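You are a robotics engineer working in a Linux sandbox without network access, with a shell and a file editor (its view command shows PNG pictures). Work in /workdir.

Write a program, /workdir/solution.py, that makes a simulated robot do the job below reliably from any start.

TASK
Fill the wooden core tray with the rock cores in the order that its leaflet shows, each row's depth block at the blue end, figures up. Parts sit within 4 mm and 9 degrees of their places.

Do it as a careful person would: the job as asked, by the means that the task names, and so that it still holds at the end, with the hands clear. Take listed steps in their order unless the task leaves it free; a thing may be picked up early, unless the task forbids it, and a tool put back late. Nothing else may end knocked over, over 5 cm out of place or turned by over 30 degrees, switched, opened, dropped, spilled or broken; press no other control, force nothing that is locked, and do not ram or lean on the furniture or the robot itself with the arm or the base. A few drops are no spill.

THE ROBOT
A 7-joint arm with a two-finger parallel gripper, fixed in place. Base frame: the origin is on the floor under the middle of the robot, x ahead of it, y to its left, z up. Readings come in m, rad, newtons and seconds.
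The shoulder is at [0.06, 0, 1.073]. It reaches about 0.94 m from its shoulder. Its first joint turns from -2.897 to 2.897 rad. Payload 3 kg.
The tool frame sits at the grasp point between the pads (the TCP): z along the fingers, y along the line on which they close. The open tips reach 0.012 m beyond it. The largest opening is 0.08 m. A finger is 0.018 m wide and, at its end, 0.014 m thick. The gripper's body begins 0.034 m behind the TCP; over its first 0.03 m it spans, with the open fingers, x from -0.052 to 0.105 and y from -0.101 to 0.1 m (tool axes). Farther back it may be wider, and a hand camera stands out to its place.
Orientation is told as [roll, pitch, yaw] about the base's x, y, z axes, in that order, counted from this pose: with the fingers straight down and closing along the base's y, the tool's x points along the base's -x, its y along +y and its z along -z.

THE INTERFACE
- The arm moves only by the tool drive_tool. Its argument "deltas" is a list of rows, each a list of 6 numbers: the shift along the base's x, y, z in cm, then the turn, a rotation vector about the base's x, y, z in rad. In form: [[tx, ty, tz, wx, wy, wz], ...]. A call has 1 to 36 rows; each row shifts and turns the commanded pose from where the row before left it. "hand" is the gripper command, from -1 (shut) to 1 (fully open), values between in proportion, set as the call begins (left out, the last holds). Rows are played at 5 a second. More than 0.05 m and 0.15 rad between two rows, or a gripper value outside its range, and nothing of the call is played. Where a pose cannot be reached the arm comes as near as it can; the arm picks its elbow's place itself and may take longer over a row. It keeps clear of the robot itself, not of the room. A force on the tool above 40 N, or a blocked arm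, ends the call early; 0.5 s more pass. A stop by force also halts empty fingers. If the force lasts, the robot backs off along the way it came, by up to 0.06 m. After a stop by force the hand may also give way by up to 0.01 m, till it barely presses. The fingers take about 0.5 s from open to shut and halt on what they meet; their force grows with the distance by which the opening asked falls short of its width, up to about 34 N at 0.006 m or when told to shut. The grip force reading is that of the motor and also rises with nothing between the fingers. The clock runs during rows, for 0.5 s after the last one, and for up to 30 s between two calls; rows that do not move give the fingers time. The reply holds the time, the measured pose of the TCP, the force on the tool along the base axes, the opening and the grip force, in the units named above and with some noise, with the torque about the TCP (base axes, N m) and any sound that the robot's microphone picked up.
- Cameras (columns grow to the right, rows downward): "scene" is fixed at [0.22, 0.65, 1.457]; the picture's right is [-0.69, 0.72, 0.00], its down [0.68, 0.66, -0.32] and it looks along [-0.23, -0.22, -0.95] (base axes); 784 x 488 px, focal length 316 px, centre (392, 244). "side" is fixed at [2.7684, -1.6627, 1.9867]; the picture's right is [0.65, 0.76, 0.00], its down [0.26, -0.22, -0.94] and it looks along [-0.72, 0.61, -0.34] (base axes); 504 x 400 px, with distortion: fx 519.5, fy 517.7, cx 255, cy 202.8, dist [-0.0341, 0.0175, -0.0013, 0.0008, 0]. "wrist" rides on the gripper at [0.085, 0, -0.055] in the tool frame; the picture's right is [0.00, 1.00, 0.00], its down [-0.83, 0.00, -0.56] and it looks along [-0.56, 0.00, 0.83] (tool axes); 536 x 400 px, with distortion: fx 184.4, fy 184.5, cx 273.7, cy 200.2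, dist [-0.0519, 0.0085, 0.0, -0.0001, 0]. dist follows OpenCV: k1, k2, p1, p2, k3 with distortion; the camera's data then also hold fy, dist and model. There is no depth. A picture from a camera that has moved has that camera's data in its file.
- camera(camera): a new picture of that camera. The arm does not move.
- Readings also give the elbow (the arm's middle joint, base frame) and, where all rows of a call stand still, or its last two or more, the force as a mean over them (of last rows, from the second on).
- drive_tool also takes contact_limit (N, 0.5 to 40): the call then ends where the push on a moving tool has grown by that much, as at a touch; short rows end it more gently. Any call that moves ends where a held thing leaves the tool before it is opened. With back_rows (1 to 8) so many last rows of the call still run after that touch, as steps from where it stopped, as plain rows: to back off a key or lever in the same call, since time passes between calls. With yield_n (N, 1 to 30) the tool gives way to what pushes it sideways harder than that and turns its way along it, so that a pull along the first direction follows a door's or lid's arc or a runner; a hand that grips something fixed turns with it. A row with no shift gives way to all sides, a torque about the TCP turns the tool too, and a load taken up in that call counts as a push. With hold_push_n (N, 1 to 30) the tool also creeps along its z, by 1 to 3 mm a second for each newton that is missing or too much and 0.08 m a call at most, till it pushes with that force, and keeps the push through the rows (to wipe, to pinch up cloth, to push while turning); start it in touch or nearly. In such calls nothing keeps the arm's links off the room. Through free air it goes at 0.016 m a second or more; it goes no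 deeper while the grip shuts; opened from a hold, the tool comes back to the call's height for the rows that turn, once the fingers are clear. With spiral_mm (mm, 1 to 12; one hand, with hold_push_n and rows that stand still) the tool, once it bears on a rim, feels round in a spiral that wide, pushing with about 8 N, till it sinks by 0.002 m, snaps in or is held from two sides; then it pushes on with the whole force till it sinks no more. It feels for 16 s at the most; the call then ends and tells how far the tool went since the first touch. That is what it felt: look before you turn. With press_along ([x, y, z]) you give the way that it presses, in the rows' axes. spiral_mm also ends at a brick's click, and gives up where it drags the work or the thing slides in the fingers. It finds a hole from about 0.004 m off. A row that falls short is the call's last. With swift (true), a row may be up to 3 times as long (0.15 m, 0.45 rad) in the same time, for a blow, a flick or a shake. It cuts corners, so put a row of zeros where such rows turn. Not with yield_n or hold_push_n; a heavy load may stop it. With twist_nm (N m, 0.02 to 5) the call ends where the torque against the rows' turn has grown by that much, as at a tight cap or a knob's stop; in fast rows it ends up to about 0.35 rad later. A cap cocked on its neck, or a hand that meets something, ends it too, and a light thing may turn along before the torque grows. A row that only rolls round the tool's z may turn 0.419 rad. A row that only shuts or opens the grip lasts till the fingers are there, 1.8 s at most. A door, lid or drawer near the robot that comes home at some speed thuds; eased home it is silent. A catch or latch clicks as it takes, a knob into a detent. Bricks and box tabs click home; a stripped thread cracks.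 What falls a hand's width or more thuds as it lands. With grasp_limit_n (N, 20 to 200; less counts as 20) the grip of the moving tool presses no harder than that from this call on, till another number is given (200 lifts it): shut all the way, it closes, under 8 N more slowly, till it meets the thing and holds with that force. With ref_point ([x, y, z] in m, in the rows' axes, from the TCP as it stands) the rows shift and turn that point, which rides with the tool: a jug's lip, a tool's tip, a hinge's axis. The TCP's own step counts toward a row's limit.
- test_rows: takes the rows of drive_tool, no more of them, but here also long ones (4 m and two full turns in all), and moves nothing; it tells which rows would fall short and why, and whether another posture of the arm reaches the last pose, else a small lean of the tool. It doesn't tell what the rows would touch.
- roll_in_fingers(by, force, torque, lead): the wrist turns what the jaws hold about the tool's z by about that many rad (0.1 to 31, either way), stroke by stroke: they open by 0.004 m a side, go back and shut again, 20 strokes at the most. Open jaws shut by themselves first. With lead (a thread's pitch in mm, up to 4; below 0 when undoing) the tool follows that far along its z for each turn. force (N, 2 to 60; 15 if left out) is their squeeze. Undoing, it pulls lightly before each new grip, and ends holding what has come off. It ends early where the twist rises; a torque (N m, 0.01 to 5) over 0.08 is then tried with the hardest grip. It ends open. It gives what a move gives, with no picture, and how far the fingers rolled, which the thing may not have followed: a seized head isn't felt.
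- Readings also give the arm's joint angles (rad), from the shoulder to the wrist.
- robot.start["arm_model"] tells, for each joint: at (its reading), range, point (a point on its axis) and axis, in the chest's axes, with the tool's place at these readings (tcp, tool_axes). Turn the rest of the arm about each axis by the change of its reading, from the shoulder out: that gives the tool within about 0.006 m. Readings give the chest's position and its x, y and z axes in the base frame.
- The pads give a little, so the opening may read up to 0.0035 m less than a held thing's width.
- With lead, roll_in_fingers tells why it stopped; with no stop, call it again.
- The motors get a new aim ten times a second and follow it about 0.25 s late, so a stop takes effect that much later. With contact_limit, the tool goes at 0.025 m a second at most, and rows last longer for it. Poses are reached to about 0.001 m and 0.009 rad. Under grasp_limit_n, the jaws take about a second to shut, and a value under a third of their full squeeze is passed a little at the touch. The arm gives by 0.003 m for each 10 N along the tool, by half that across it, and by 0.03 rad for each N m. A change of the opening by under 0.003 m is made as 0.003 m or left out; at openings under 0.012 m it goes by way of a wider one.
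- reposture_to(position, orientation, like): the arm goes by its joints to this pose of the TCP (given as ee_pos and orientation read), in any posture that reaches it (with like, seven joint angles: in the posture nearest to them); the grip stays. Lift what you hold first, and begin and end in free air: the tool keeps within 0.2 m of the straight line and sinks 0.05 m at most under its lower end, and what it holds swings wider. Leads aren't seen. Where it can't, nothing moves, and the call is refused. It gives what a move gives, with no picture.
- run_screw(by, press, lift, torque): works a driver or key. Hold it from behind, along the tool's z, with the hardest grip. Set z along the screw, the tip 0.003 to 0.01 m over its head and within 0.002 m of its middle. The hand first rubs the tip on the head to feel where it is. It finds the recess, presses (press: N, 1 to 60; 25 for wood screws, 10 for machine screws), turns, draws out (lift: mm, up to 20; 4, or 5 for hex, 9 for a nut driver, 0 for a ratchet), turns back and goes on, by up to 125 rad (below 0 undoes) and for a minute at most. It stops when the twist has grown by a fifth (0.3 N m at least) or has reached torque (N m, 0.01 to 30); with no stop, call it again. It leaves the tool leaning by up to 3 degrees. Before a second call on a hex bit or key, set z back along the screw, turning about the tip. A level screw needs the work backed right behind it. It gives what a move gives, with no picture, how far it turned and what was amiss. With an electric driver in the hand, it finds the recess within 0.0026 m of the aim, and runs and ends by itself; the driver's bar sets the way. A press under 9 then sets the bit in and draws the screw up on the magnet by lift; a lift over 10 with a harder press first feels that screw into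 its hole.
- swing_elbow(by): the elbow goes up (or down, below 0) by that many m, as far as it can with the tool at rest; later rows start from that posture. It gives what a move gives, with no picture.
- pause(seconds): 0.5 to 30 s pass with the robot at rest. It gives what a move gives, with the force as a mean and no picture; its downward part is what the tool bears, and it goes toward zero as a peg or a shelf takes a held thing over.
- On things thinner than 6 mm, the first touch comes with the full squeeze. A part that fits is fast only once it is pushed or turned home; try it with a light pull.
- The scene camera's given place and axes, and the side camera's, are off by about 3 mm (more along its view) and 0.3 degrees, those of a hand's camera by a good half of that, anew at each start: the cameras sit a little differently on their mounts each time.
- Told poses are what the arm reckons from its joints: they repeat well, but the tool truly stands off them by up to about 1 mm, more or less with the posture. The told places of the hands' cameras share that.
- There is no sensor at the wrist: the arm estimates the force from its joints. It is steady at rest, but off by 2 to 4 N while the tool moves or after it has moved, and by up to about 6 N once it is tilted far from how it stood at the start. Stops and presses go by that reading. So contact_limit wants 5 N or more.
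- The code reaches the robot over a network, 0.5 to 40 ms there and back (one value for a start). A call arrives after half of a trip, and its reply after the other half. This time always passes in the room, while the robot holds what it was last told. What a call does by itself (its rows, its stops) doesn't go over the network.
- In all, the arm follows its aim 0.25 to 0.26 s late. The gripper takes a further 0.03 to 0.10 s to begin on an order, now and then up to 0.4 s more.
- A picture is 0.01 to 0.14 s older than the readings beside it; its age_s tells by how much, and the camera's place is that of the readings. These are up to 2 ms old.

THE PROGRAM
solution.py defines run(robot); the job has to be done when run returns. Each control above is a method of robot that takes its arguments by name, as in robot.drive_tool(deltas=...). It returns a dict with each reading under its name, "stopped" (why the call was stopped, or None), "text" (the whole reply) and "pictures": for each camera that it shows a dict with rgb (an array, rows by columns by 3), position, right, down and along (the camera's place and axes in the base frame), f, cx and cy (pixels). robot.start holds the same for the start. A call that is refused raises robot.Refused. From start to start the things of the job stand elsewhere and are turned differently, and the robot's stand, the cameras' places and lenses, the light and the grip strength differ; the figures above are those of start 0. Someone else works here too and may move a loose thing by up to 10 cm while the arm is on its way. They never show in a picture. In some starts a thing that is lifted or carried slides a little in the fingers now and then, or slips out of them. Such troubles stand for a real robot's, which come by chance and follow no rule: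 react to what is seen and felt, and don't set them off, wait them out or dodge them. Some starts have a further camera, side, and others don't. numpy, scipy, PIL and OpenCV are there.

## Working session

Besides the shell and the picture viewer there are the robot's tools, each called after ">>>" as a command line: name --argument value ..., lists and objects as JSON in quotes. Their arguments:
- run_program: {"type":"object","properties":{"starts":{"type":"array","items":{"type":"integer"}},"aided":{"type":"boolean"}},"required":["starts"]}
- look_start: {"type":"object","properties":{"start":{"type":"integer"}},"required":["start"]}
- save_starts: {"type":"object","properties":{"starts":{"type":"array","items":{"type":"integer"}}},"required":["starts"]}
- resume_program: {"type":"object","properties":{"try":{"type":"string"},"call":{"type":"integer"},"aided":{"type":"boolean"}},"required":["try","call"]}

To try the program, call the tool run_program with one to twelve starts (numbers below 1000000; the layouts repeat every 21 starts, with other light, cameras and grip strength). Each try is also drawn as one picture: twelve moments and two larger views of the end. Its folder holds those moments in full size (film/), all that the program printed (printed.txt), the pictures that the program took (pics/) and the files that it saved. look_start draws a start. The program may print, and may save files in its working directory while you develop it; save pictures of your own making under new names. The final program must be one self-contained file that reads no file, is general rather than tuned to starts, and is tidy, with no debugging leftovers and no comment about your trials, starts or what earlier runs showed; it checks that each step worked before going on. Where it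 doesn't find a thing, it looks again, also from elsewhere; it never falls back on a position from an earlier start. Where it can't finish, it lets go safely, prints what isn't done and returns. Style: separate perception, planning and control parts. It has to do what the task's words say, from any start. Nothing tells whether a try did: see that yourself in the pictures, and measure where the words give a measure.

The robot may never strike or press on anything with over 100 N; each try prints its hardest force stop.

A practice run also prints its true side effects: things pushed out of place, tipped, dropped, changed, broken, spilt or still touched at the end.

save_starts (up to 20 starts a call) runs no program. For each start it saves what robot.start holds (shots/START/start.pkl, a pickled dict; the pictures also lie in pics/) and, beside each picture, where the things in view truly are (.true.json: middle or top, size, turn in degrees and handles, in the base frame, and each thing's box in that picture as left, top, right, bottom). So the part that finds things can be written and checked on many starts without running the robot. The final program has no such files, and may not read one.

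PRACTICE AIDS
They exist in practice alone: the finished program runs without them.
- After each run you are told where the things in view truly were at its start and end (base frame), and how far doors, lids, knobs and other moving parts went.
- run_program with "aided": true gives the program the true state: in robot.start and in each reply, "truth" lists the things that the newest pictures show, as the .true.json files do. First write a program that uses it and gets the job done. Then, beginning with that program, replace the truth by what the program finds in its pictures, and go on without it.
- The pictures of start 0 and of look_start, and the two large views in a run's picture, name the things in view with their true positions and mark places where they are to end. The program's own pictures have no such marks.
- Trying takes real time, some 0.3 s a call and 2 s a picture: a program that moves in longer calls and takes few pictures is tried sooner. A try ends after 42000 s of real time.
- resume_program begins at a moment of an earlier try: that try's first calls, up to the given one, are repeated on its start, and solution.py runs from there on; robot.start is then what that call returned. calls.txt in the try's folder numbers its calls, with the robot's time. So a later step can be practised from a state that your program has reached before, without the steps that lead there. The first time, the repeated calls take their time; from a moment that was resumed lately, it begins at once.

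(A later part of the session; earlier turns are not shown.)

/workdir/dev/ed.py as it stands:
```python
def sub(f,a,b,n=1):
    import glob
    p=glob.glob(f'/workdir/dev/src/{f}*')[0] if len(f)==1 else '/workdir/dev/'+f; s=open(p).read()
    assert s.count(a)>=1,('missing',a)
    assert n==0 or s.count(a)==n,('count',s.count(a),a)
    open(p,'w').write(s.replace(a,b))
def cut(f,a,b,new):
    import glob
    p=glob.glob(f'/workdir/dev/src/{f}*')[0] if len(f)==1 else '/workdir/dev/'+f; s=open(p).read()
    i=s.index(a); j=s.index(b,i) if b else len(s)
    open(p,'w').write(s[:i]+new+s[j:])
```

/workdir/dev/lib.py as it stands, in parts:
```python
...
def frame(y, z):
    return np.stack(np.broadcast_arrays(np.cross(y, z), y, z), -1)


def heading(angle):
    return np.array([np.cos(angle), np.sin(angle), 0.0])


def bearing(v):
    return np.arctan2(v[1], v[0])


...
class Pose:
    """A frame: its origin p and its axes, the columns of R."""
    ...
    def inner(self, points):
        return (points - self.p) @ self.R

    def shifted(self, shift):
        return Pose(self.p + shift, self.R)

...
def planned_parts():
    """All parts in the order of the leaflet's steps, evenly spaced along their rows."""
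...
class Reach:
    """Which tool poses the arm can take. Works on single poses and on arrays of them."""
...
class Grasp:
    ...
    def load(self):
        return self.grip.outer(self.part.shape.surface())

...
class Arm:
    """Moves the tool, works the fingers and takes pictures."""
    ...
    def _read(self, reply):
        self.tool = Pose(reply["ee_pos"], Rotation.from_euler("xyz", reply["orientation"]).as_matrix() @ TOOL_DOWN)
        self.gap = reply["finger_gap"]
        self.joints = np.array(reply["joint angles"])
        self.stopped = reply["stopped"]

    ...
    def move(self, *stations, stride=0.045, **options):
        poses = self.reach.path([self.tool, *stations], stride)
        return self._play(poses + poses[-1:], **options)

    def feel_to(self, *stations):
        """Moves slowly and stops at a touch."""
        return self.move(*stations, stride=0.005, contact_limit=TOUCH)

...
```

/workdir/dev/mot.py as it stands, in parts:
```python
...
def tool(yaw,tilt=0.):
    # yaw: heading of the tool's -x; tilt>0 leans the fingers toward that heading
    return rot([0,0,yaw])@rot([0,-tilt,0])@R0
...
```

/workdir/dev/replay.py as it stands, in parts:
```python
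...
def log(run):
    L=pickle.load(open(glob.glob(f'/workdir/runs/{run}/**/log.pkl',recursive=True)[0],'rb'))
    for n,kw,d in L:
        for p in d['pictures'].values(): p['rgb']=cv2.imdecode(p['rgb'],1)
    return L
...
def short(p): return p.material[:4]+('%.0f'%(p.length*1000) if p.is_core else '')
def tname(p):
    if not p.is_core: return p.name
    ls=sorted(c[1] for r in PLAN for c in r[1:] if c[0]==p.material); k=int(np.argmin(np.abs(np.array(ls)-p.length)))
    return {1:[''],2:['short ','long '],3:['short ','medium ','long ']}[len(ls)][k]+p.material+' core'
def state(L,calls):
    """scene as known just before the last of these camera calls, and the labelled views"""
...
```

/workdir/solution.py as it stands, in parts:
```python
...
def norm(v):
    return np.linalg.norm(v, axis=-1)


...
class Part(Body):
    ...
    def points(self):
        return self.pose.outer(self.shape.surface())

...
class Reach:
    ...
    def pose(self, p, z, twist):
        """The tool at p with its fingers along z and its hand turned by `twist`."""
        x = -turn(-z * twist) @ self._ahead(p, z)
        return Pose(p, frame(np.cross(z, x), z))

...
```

>>> resume_program --try "019_start72" --call 53 --aided true

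```text
start 72: the program ran to its end; ended at 246 s after 172 calls; force stops 0; side effects: ct block0 is still touched; picture: runs/021_start72/film.png
truly, at the start (base frame, m): red depth block middle [0.476, -0.144, 0.759], turned 84.0 degrees; long sandstone core middle [0.593, 0.489, 0.758], turned 139.0 degrees; short sandstone core middle [0.467, -0.436, 0.758], turned -26.0 degrees; medium sandstone core middle [0.776, 0.266, 0.763], turned -160.0 degrees; medium limestone core middle [0.648, 0.251, 0.766], turned -88.0 degrees; yellow depth block middle [0.52, 0.123, 0.759], turned -83.0 degrees; short limestone core middle [0.508, 0.245, 0.766], turned -88.0 degrees; long limestone core middle [0.685, -0.408, 0.766], turned -62.0 degrees; short schist core middle [0.643, 0.361, 0.766], turned -88.0 degrees; long schist core middle [0.572, -0.343, 0.766], turned -62.0 degrees; white depth block middle [0.478, 0.03, 0.759], turned 106.0 degrees; long basalt core middle [0.696, -0.278, 0.766], turned -62.0 degrees; short basalt core middle [0.578, 0.248, 0.766], turned -88.0 degrees; short granite core middle [0.634, -0.31, 0.766], turned -62.0 degrees; long granite core middle [0.503, 0.355, 0.766], turned -88.0 degrees; gneiss core middle [0.859, 0.366, 0.758], turned 157.0 degrees
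truly, at the end (base frame, m): red depth block middle [0.625, -0.166, 0.759], turned 111.0 degrees; long sandstone core middle [0.593, 0.489, 0.758], turned 139.0 degrees; short sandstone core middle [0.467, -0.436, 0.758], turned -26.0 degrees; medium sandstone core middle [0.776, 0.266, 0.763], turned -160.0 degrees; medium limestone core middle [0.648, 0.251, 0.766], turned -88.0 degrees; yellow depth block middle [0.695, 0.156, 0.774], turned 6.0 degrees; short limestone core middle [0.508, 0.245, 0.766], turned -88.0 degrees; long limestone core middle [0.685, -0.409, 0.766], turned -63.0 degrees; short schist core middle [0.643, 0.361, 0.766], turned -88.0 degrees; long schist core middle [0.572, -0.344, 0.766], turned -63.0 degrees; white depth block middle [0.642, -0.22, 0.759], turned 112.0 degrees; long basalt core middle [0.696, -0.279, 0.766], turned -63.0 degrees; short basalt core middle [0.578, 0.248, 0.766], turned -88.0 degrees; short granite core middle [0.634, -0.312, 0.766], turned -63.0 degrees; long granite core middle [0.503, 0.355, 0.766], turned -88.0 degrees; gneiss core middle [0.859, 0.366, 0.758], turned 157.0 degrees
push 30 face 35.0 -> 35.0 -> 35.0 107.0 0>36.0
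push 30 face 34.4 -> 34.4 -> 34.4 108.0 0>36.0
direct 46 face 46.4 -> 46.4 -> 46.4 108.0 40>40.0 0>36.0
direct 44 face 43.9 -> 43.9 -> 43.9 108.0 40>40.0 0>36.0
direct 42 face 41.8 -> 41.8 -> 41.8 108.0 40>40.0 0>36.0
direct 41 face 41.6 -> 41.6 -> 41.6 108.0 40>40.0 0>36.0
direct 40 face 39.8 -> 39.8 -> 39.8 108.0 40>40.0 0>36.0
direct 39 face 38.5 -> 61.6 -> 61.6 109.0 40>40.0 0>36.0
direct 38 face 38.4 -> 77.2 -> 77.2 112.0 40>40.0 0>36.0
direct 38 face 37.2 -> 84.2 -> 84.2 112.0 40>40.0 0>36.0
direct 37 face 37.4 -> 81.4 -> 81.4 120.0 40>40.0 0>36.0
direct 36 face 35.8 -> 86.8 -> 86.8 135.0 40>40.0 0>36.0
soft 42 face 42.4 -> 42.4 -> 42.4 135.0 35>36.0 39>38.9 0>36.0
soft 40 face 40.1 -> 40.1 -> 40.1 135.0 35>36.0 39>38.9 0>36.0
soft 39 face 38.8 -> 40.2 -> 40.2 135.0 35>36.0 39>38.9 0>36.0
soft 38 face 38.3 -> 96.3 -> 96.3 146.0 35>36.0 39>38.9 0>36.0
soft 37 face 36.5 -> 66.1 -> 66.1 137.0 35>36.0 39>38.9 0>36.0
soft 36 face 35.8 -> 39.7 -> 39.7 107.0 35>36.0 39>38.9 0>36.0
36 40 face 41.1 -> 41.1 -> 41.1 107.0 36>36.0 39>38.9 0>36.0
36 39 face 38.7 -> 42.4 -> 42.4 118.0 36>36.0 39>38.9 0>36.0
36 38 face 38.7 -> 38.5 -> 38.5 109.0 36>36.0 39>38.9 0>36.0
36 37 face 37.2 -> 38.1 -> 38.1 111.0 36>36.0 39>38.9 0>36.0
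36 36 face 35.4 -> 38.2 -> 38.2 112.0 36>36.0 39>38.9 0>36.0
```

```bash
cd /workdir/dev; cat > p4.py <<'E'

def run(robot):
    arm = Arm.__new__(Arm); arm.robot = robot; arm._read(robot.start); arm.reach = Reach([0.06, 0, 1.073])
    def truth():
        r = robot.camera(camera="wrist"); return {t['name']: t for t in r['truth']}['white depth block']
    def hand(g, n=3, **k):
        r = robot.drive_tool(deltas=[[0] * 6] * n, hand=2 * g / 80 - 1, **k); arm._read(r)
        return '[%s>%.1f %.0fN%s]' % (g, r['finger_gap'] * 1e3, r['gripper_force'], ' STOP' if r['stopped'] else '')
    side = None; home = np.array([0.48, 0.0, 0.759]); high = 11.8
    for face, h, lim, seq in TESTS:
        w = truth(); y = heading(np.radians(w['yaw']))
        if w['centre'][2] < 0.755: break
        y = y * np.sign(y @ arm.tool.R[:, 1]); R = frame(y, -Z); off = (w['centre'] - home) @ y
        if h != high:
            arm.feel_to(arm.tool.shifted(side * y * 0.012)); hand(44); arm.feel_to(arm.tool.shifted(Z * (h - high) / 1e3)); hand(0, 4); high = h
        if side is None or off * side < -0.04:
            side = np.sign(off)
            if arm.tool.p[2] < 0.8: arm.move(arm.tool.shifted(0.065 * Z), stride=0.02)
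        goal = Pose(np.array(w['centre']) + side * y * (0.018 + face / 1e3) + Z * h / 1e3, R)
        if arm.tool.p[2] > 0.8:
            arm.move(goal.shifted(0.065 * Z + side * y * 0.01), stride=0.02); arm.feel_to(goal.shifted(side * y * 0.01))
        arm.feel_to(goal); f = lambda: '%.1f' % (((arm.tool.p - truth()['centre']) @ y * side - 0.018) * 1e3)
        if lim < 200: hand(0, 4, grasp_limit_n=lim)
        o = [f()]
        for g in seq: o += [hand(g), f()]
        hand(0, 4, grasp_limit_n=200)
        print(h, lim, *o)
TESTS = [(37, 11.8, l, s) for l, s in ((200, (35.5, 39)), (200, (35.8, 39)), (200, (36, 39.1)), (200, (36.3, 39.4)), (20, (35.5, 39)), (20, (36, 39.1))) for _ in range(3)]
TESTS += [(28, h, 200, ()) for h in (11.8, 14, 14, 16, 16, 19, 19, 9)]
E
cat lib.py p4.py > ../solution.py
```

```text
(no output)
```

>>> resume_program --try "019_start72" --call 53 --aided true

```text
start 72: the program ran to its end; ended at 300 s after 206 calls; force stops 0; side effects: ct block0 on the floor; picture: runs/022_start72/film.png
truly, at the start (base frame, m): red depth block middle [0.476, -0.144, 0.759], turned 84.0 degrees; long sandstone core middle [0.593, 0.489, 0.758], turned 139.0 degrees; short sandstone core middle [0.467, -0.436, 0.758], turned -26.0 degrees; medium sandstone core middle [0.776, 0.266, 0.763], turned -160.0 degrees; medium limestone core middle [0.648, 0.251, 0.766], turned -88.0 degrees; yellow depth block middle [0.52, 0.123, 0.759], turned -83.0 degrees; short limestone core middle [0.508, 0.245, 0.766], turned -88.0 degrees; long limestone core middle [0.685, -0.408, 0.766], turned -62.0 degrees; short schist core middle [0.643, 0.361, 0.766], turned -88.0 degrees; long schist core middle [0.572, -0.343, 0.766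], turned -62.0 degrees; white depth block middle [0.478, 0.03, 0.759], turned 106.0 degrees; long basalt core middle [0.696, -0.278, 0.766], turned -62.0 degrees; short basalt core middle [0.578, 0.248, 0.766], turned -88.0 degrees; short granite core middle [0.634, -0.31, 0.766], turned -62.0 degrees; long granite core middle [0.503, 0.355, 0.766], turned -88.0 degrees; gneiss core middle [0.859, 0.366, 0.758], turned 157.0 degrees
truly, at the end (base frame, m): long sandstone core middle [0.593, 0.489, 0.758], turned 139.0 degrees; short sandstone core middle [0.467, -0.436, 0.758], turned -26.0 degrees; medium sandstone core middle [0.776, 0.266, 0.763], turned -160.0 degrees; yellow depth block middle [0.685, 0.138, 0.774], turned 0.0 degrees; long limestone core middle [0.685, -0.408, 0.766], turned -62.0 degrees; short schist core middle [0.643, 0.361, 0.766], turned -88.0 degrees; long schist core middle [0.572, -0.343, 0.766], turned -62.0 degrees; white depth block middle [0.499, -0.01, 0.759], turned 140.0 degrees; long basalt core middle [0.696, -0.278, 0.766], turned -62.0 degrees; short basalt core middle [0.578, 0.248, 0.766], turned -88.0 degrees; short granite core middle [0.634, -0.31, 0.766], turned -62.0 degrees; gneiss core middle [0.859, 0.366, 0.758], turned 157.0 degrees; wooden core tray middle [0.685, 0.0, 0.76], turned -90.0 degrees; long ribbed board middle [0.61, 0.304, 0.746], turned -88.0 degrees; short ribbed board middle [0.659, -0.359, 0.746], turned -62.0 degrees
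11.8 200 36.9 [35.5>36.0 31N] 37.0 [39>38.9 0N] 40.5
11.8 200 37.1 [35.5>36.0 31N] 37.0 [39>38.9 0N] 89.2
11.8 200 37.5 [35.5>36.0 32N] 37.5 [39>38.9 0N] 101.6
11.8 200 36.8 [35.8>36.0 31N] 36.9 [39>38.9 0N] 67.8
11.8 200 36.4 [35.8>36.0 31N] 36.5 [39>38.9 0N] 64.7
11.8 200 37.7 [35.8>36.0 31N] 37.6 [39>38.9 0N] 75.5
11.8 200 36.8 [36>36.0 0N] 78.3 [39.1>38.9 0N] 78.3
11.8 200 37.0 [36>36.0 0N] 104.8 [39.1>38.9 0N] 104.8
11.8 200 36.6 [36>36.0 0N] 36.8 [39.1>38.9 0N] 36.8
11.8 200 37.1 [36.3>36.0 0N] 37.2 [39.4>38.9 0N] 37.1
11.8 200 37.1 [36.3>36.0 0N] 37.7 [39.4>38.9 0N] 37.7
11.8 200 36.2 [36.3>36.0 0N] 36.3 [39.4>38.9 0N] 36.3
11.8 20 37.4 [35.5>36.0 0N] 37.4 [39>38.9 0N] 37.4
11.8 20 37.4 [35.5>36.0 0N] 36.8 [39>38.9 0N] 36.8
11.8 20 36.8 [35.5>36.0 0N] 37.0 [39>38.9 0N] 37.0
11.8 20 37.1 [36>36.0 0N] 36.8 [39.1>38.9 0N] 36.8
11.8 20 37.2 [36>36.0 0N] 37.2 [39.1>38.9 0N] 37.2
11.8 20 36.9 [36>36.0 0N] 36.7 [39.1>38.9 0N] 36.7
11.8 200 29.0
14 200 28.2
14 200 28.2
16 200 28.0
16 200 28.4
19 200 27.8
19 200 27.8
9 200 28.5
```

```bash
cd /workdir/dev; python - <<'E'
from ed import *
cut('p4.py',"        hand(0, 4, grasp_limit_n=200)",None,'''        print(h, lim, *o, hand(0, 4, grasp_limit_n=200))
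        if arm.gap < 0.03: break
TESTS = [(30, h, 200, ()) for h in (11.8, 14, 14, 16, 16, 19, 19, 9, 9)]
TESTS += [(37, 11.8, l, s) for _ in range(4) for l, s in ((20, (39,)), (20, (36, 39)), (200, (36, 39)), (20, (35, 38)))]
''')
sub('p4.py',"[0.48, 0.0, 0.759]","[0.50, -0.02, 0.759]")
E
cat lib.py p4.py > ../solution.py
```

```text
(no output)
```

>>> resume_program --try "019_start72" --call 53 --aided true

```text
start 72: the program ran to its end; ended at 312 s after 199 calls; force stops 0; side effects: ct block0 is still touched; picture: runs/023_start72/film.png
truly, at the start (base frame, m): red depth block middle [0.476, -0.144, 0.759], turned 84.0 degrees; long sandstone core middle [0.593, 0.489, 0.758], turned 139.0 degrees; short sandstone core middle [0.467, -0.436, 0.758], turned -26.0 degrees; medium sandstone core middle [0.776, 0.266, 0.763], turned -160.0 degrees; medium limestone core middle [0.648, 0.251, 0.766], turned -88.0 degrees; yellow depth block middle [0.52, 0.123, 0.759], turned -83.0 degrees; short limestone core middle [0.508, 0.245, 0.766], turned -88.0 degrees; long limestone core middle [0.685, -0.408, 0.766], turned -62.0 degrees; short schist core middle [0.643, 0.361, 0.766], turned -88.0 degrees; long schist core middle [0.572, -0.343, 0.766], turned -62.0 degrees; white depth block middle [0.478, 0.03, 0.759], turned 106.0 degrees; long basalt core middle [0.696, -0.278, 0.766], turned -62.0 degrees; short basalt core middle [0.578, 0.248, 0.766], turned -88.0 degrees; short granite core middle [0.634, -0.31, 0.766], turned -62.0 degrees; long granite core middle [0.503, 0.355, 0.766], turned -88.0 degrees; gneiss core middle [0.859, 0.366, 0.758], turned 157.0 degrees
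truly, at the end (base frame, m): red depth block middle [0.602, -0.106, 0.788], turned 142.0 degrees; long sandstone core middle [0.593, 0.489, 0.758], turned 139.0 degrees; short sandstone core middle [0.467, -0.436, 0.758], turned -26.0 degrees; medium sandstone core middle [0.776, 0.266, 0.763], turned -160.0 degrees; medium limestone core middle [0.648, 0.251, 0.766], turned -88.0 degrees; yellow depth block middle [0.685, 0.138, 0.774], turned 0.0 degrees; short limestone core middle [0.508, 0.245, 0.766], turned -88.0 degrees; long limestone core middle [0.685, -0.408, 0.766], turned -62.0 degrees; short schist core middle [0.643, 0.361, 0.766], turned -88.0 degrees; long schist core middle [0.572, -0.343, 0.766], turned -62.0 degrees; white depth block middle [0.549, -0.067, 0.759], turned 142.0 degrees; long basalt core middle [0.696, -0.278, 0.766], turned -62.0 degrees; short basalt core middle [0.578, 0.248, 0.766], turned -88.0 degrees; short granite core middle [0.634, -0.31, 0.766], turned -62.0 degrees; long granite core middle [0.503, 0.355, 0.766], turned -88.0 degrees; gneiss core middle [0.859, 0.366, 0.758], turned 157.0 degrees
11.8 200 34.7 [0>36.0 31N]
14 200 32.8 [0>35.7 31N]
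14 200 32.1 [0>35.7 31N]
16 200 31.9 [0>35.4 31N]
16 200 32.0 [0>35.4 31N]
19 200 32.0 [0>35.1 31N]
19 200 32.6 [0>35.1 31N]
9 200 36.4 [0>36.0 31N]
9 200 35.8 [0>36.0 31N]
11.8 20 37.2 [39>38.9 0N] 90.3 [0>36.0 31N]
11.8 20 36.2 [36>36.0 0N] 77.3 [39>38.9 0N] 77.3 [0>36.0 31N]
11.8 200 36.8 [36>36.0 0N] 73.3 [39>38.9 0N] 73.3 [0>36.0 31N]
11.8 20 37.1 [35>36.0 18N] 37.1 [38>37.1 0N] 76.7 [0>36.0 31N]
11.8 20 36.6 [39>38.9 0N] 82.2 [0>36.0 30N]
11.8 20 36.8 [36>36.0 0N] 79.0 [39>38.9 0N] 79.0 [0>36.0 31N]
11.8 200 36.9 [36>36.0 0N] 76.6 [39>38.9 0N] 76.6 [0>36.0 31N]
11.8 20 37.6 [35>36.0 19N] 37.6 [38>38.0 0N] 76.6 [0>36.0 31N]
11.8 20 47.6 [39>38.9 0N] 47.6 [0>36.0 31N]
11.8 20 47.6 [36>36.5 0N] 47.6 [39>39.4 0N] 47.6 [0>36.0 31N]
11.8 200 47.6 [36>36.0 0N] 47.8 [39>38.9 0N] 47.8 [0>36.0 31N]
11.8 20 47.4 [35>36.0 18N] 47.4 [38>37.1 0N] 47.3 [0>36.0 31N]
11.8 20 47.3 [39>38.9 0N] 47.4 [0>36.0 31N]
11.8 20 47.3 [36>36.0 0N] 47.3 [39>38.9 0N] 47.3 [0>36.0 31N]
11.8 200 47.3 [36>36.0 0N] 47.4 [39>38.9 0N] 47.4 [0>36.0 30N]
11.8 20 47.2 [35>36.0 19N] 47.2 [38>38.0 0N] 47.4 [0>36.0 31N]
```

```bash
cd /workdir/dev; python - <<'E'
from replay import *
L=log('019_start66'); S,V=state(L,[269])[-2:]; p=[p for p in S.parts if short(p)=='schi48'][0]; sh=np.array([.06,0,1.073])
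print(p.pose.p,p.pose.R[:,0],norm(p.pose.p-sh),norm(p.points()-sh).min())
E
grep -h "held True" ../runs/01[1-9]*/dbg.txt | python -c "
import sys,re
v=[float(re.findall(r'\[([^\]]*)\]',l)[2].split(',')[1]) for l in sys.stdin]; print(len(v),sorted(round(-x) for x in v if abs(x)>1.8))"; grep -c -E "is not where it was|has moved" ../runs/01[1-9]*/dbg.txt | grep -v ":0"
cat > p5.py <<'E'

def run(robot):
    for lim in (200, 200, 100, 100, 40, 40, 200):
        for op in (44, 50, 40):
            t = robot.drive_tool(deltas=[[0] * 6] * 3, hand=op / 40 - 1)['clock']
            r = robot.drive_tool(deltas=[[0] * 6], hand=-1, grasp_limit_n=lim)
            print(lim, op, '%.1f s' % (r['clock'] - t), r['finger_gap'], r['gripper_force'], bool(r['stopped']))
E
cat p5.py > ../solution.py
```

```text
[0.8246141  0.54754434 0.75588253] [-8.32205162e-01  5.54467824e-01 -7.00494126e-14] 0.9924731818884255 0.967629930161354
1050 [-5, -3, -3, -3, -2, -2, 2, 2, 2, 2, 2, 2, 2, 2, 2, 2, 2, 3, 3, 3, 3, 3, 3, 3, 3, 4, 4, 4, 4, 4, 4, 4, 4, 4, 4, 4, 4, 5, 5, 5, 5, 5, 6, 17]
../runs/011_start1/dbg.txt:1
../runs/011_start13/dbg.txt:1
../runs/015_start31/dbg.txt:1
../runs/015_start36/dbg.txt:1
../runs/015_start40/dbg.txt:4
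../runs/016_start38/dbg.txt:3
../runs/016_start47/dbg.txt:1
../runs/018_start61/dbg.txt:3
../runs/019_start66/dbg.txt:3
```

>>> resume_program --try "019_start66" --call 281 --aided true

```text
start 66: the program ran to its end; ended at 541 s after 42 calls; force stops 0; side effects: ct schist long is still touched; picture: runs/024_start66/film.png
truly, at the start (base frame, m): red depth block middle [0.445, -0.036, 0.759], turned -156.0 degrees; long sandstone core middle [0.537, 0.408, 0.766], turned -90.0 degrees; short sandstone core middle [0.454, -0.368, 0.766], turned -87.0 degrees; medium sandstone core middle [0.745, 0.37, 0.758], turned -104.0 degrees; medium limestone core middle [0.606, 0.298, 0.766], turned -90.0 degrees; yellow depth block middle [0.5, 0.197, 0.759], turned -100.0 degrees; short limestone core middle [0.466, 0.26, 0.766], turned 88.0 degrees; long limestone core middle [0.524, -0.365, 0.766], turned -87.0 degrees; short schist core middle [0.752, 0.551, 0.758], turned -135.0 degrees; long schist core middle [0.503, -0.116, 0.758], turned 81.0 degrees; white depth block middle [0.438, 0.116, 0.759], turned 20.0 degrees; long basalt core middle [0.589, -0.252, 0.766], turned -87.0 degrees; short basalt core middle [0.536, 0.298, 0.766], turned -90.0 degrees; short granite core middle [0.519, -0.255, 0.766], turned -87.0 degrees; long granite core middle [0.467, 0.409, 0.766], turned -90.0 degrees; gneiss core middle [0.85, 0.376, 0.758], turned -37.0 degrees
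truly, at the end (base frame, m): red depth block middle [0.706, 0.191, 0.774], turned 179.0 degrees; long sandstone core middle [0.702, 0.133, 0.773], turned -91.0 degrees; short sandstone core middle [0.703, 0.062, 0.773], turned -92.0 degrees; medium sandstone core middle [0.701, 0.009, 0.773], turned -93.0 degrees; medium limestone core middle [0.699, -0.06, 0.773], turned -91.0 degrees; yellow depth block middle [0.651, 0.191, 0.774], turned 178.0 degrees; short limestone core middle [0.647, 0.157, 0.773], turned 89.0 degrees; long limestone core middle [0.648, 0.084, 0.773], turned -91.0 degrees; long schist core middle [0.505, -0.116, 0.758], turned 82.0 degrees; white depth block middle [0.594, 0.192, 0.774], turned -3.0 degrees; short basalt core middle [0.538, 0.299, 0.766], turned -90.0 degrees; long granite core middle [0.468, 0.409, 0.766], turned -90.0 degrees; gneiss core middle [0.85, 0.376, 0.758], turned -37.0 degrees; short ribbed board middle [0.522, -0.31, 0.746], turned -87.0 degrees; wooden core tray middle [0.646, 0.051, 0.76], turned -91.0 degrees; core tray leaflet middle [0.888, 0.083, 0.873], turned -98.0 degrees
200 44 0.9 s 0.0357 37.3 False
200 50 0.9 s 0.0357 37.3 False
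200 40 0.9 s 0.0357 36.9 False
200 44 1.4 s 0.0357 37.2 False
200 50 1.5 s 0.0357 36.9 False
200 40 0.9 s 0.0357 37.3 False
100 44 0.9 s 0.0357 37.6 False
100 50 0.9 s 0.0357 36.9 False
100 40 0.9 s 0.0357 37.0 False
100 44 1.4 s 0.0357 36.7 False
100 50 0.9 s 0.0357 37.3 False
100 40 0.9 s 0.0357 37.0 False
40 44 0.9 s 0.0357 37.4 False
40 50 1.4 s 0.0357 37.2 False
40 40 0.7 s 0.0357 37.2 False
40 44 1.4 s 0.0357 37.4 False
40 50 1.4 s 0.0357 37.5 False
40 40 0.9 s 0.0357 37.0 False
200 44 0.9 s 0.0357 37.2 False
200 50 1.3 s 0.0357 36.6 False
200 40 0.9 s 0.0357 37.0 False
```

```bash
cd /workdir/dev; python - <<'E'
from replay import *
N={short(p):tname(p) for p in planned_parts()}
for r,cs in (('015_start36',((3818,'gran40'),(1986,'schi48'))),('015_start40',((345,'gnei52'),)),('016_start33',((119,'sand40'),)),('016_start39',((117,'sand40'),)),('017_start36',((261,'gran40'),))):
    L=pickle.load(open(f'/workdir/runs/{r}/log.pkl','rb')); tray=Pose(*[d['notes']['state']['tray'] for n,k,d in L[:40] if 'state' in d.get('notes',{})][-1])
    for c,name in cs:
        o=[]; t0=L[c][2]['clock']
        for n,k,d in L[c:c+7]:
            T={t['name']:t for t in d.get('truth',[])}
            if N[name] in T: o.append((round(d['clock']-t0,1) if 'clock' in d else 'c',np.round(tray.inner(np.array(T[N[name]]['centre']))*1e3).astype(int).tolist(),round(T[N[name]]['yaw']-np.degrees(bearing(tray.R[:,0])))))
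        print(r,name,np.round(tray.inner(np.array(L[c][2]['ee_pos']))*1e3),str(o).replace(' ',''))
    del L
E
```

```text
015_start36 gran40 [239.  90.  88.] [(0.0,[312,152,19],-41),(2.1,[394,245,19],-41),('c',[395,246,19],-41),(3.8,[396,246,19],-41),('c',[396,246,19],-41),(5.3,[396,246,19],-41),('c',[396,246,19],-41)]
015_start36 schi48 [220. -46.  88.] [(0.0,[238,-50,19],-21),(2.2,[238,-50,19],-21),('c',[238,-50,19],-21),(3.9,[238,-50,19],-21),('c',[238,-50,19],-21),(5.6,[238,-50,19],-21),('c',[238,-50,19],-21)]
015_start40 gnei52 [-125. -129.  105.] [(0.0,[-132,-153,18],15),(1.1,[-109,-239,18],15),('c',[-109,-241,18],15),(2.8,[-313,-221,-721],46),('c',[-311,-221,-718],46),(4.5,[-252,-286,-722],43),('c',[-251,-287,-722],43)]
016_start33 sand40 [158. -38.  89.] [(0.0,[190,-41,18],82),(1.5,[190,-41,18],82),('c',[190,-41,18],82),(3.4,[190,-41,18],82),('c',[190,-41,18],82),(6.7,[190,-41,18],82),('c',[190,-41,18],82)]
016_start39 sand40 [211. -23.  87.] [(0.0,[210,-38,18],82),(1.7,[210,-38,18],82),('c',[210,-38,18],82),(3.5,[210,-38,18],82),('c',[210,-38,18],82),(5.1,[210,-38,18],82),('c',[210,-38,18],82)]
017_start36 gran40 [201. -34.  88.] [(0.0,[190,-45,21],152),(1.2,[190,-45,21],46),('c',[190,-45,21],46),(3.1,[190,-45,21],46),('c',[190,-45,21],46),(4.8,[190,-45,21],46),('c',[190,-45,21],46)]
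```

```bash
cd /workdir/dev; ls; ls src; wc -l src/*; cat build.sh; cat ed.py
```

```text
b2.py
b3.py
b4.py
b5.py
b6.py
b7.py
b8.py
b9.py
bench.py
build.sh
cal6.pkl
col.pkl
colfit.py
colours.py
colplot.py
d.sh
e1.py
ed.py
fit_tray.py
geo0.py
judge.py
l.png
leaf0.py
lib.py
m_a.png
m_b.png
m_c.png
m_d.png
mischief.py
mischief2.py
mk.py
mk2.py
mot.py
o.png
p2.py
p3.py
p4.py
p5.py
plan.py
probe.py
rec.py
rel.py
rep.py
replay.py
show.py
slips.py
src
src_v1
src_v3
src_v4
src_v5
survey0.py
t.png
t1.py
t10.py
t2.py
t3.py
t4.py
t5.py
t6.py
t7.py
t8.py
t9.py
tb6.pkl
tl.py
traymove.py
util.py
a_head.py
b_geometry.py
c_view.py
d_edges.py
e_furniture.py
f_parts.py
g_scene.py
h_paths.py
i_planner.py
k_control.py
m_job.py
   54 src/a_head.py
  278 src/b_geometry.py
   93 src/c_view.py
  102 src/d_edges.py
   62 src/e_furniture.py
  189 src/f_parts.py
  269 src/g_scene.py
   74 src/h_paths.py
  365 src/i_planner.py
   98 src/k_control.py
  367 src/m_job.py
 1951 total
#!/bin/bash
# usage: build.sh [final]
cd /workdir/dev
cat src/*.py > lib.py
if [ "$1" = final ]; then cp lib.py ../solution.py; else cat lib.py rec.py > ../solution.py; fi
def sub(f,a,b,n=1):
    import glob
    p=glob.glob(f'/workdir/dev/src/{f}*')[0] if len(f)==1 else '/workdir/dev/'+f; s=open(p).read()
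    assert s.count(a)>=1,('missing',a)
    assert n==0 or s.count(a)==n,('count',s.count(a),a)
    open(p,'w').write(s.replace(a,b))
def cut(f,a,b,new):
    import glob
    p=glob.glob(f'/workdir/dev/src/{f}*')[0] if len(f)==1 else '/workdir/dev/'+f; s=open(p).read()
    i=s.index(a); j=s.index(b,i) if b else len(s)
    open(p,'w').write(s[:i]+new+s[j:])
```

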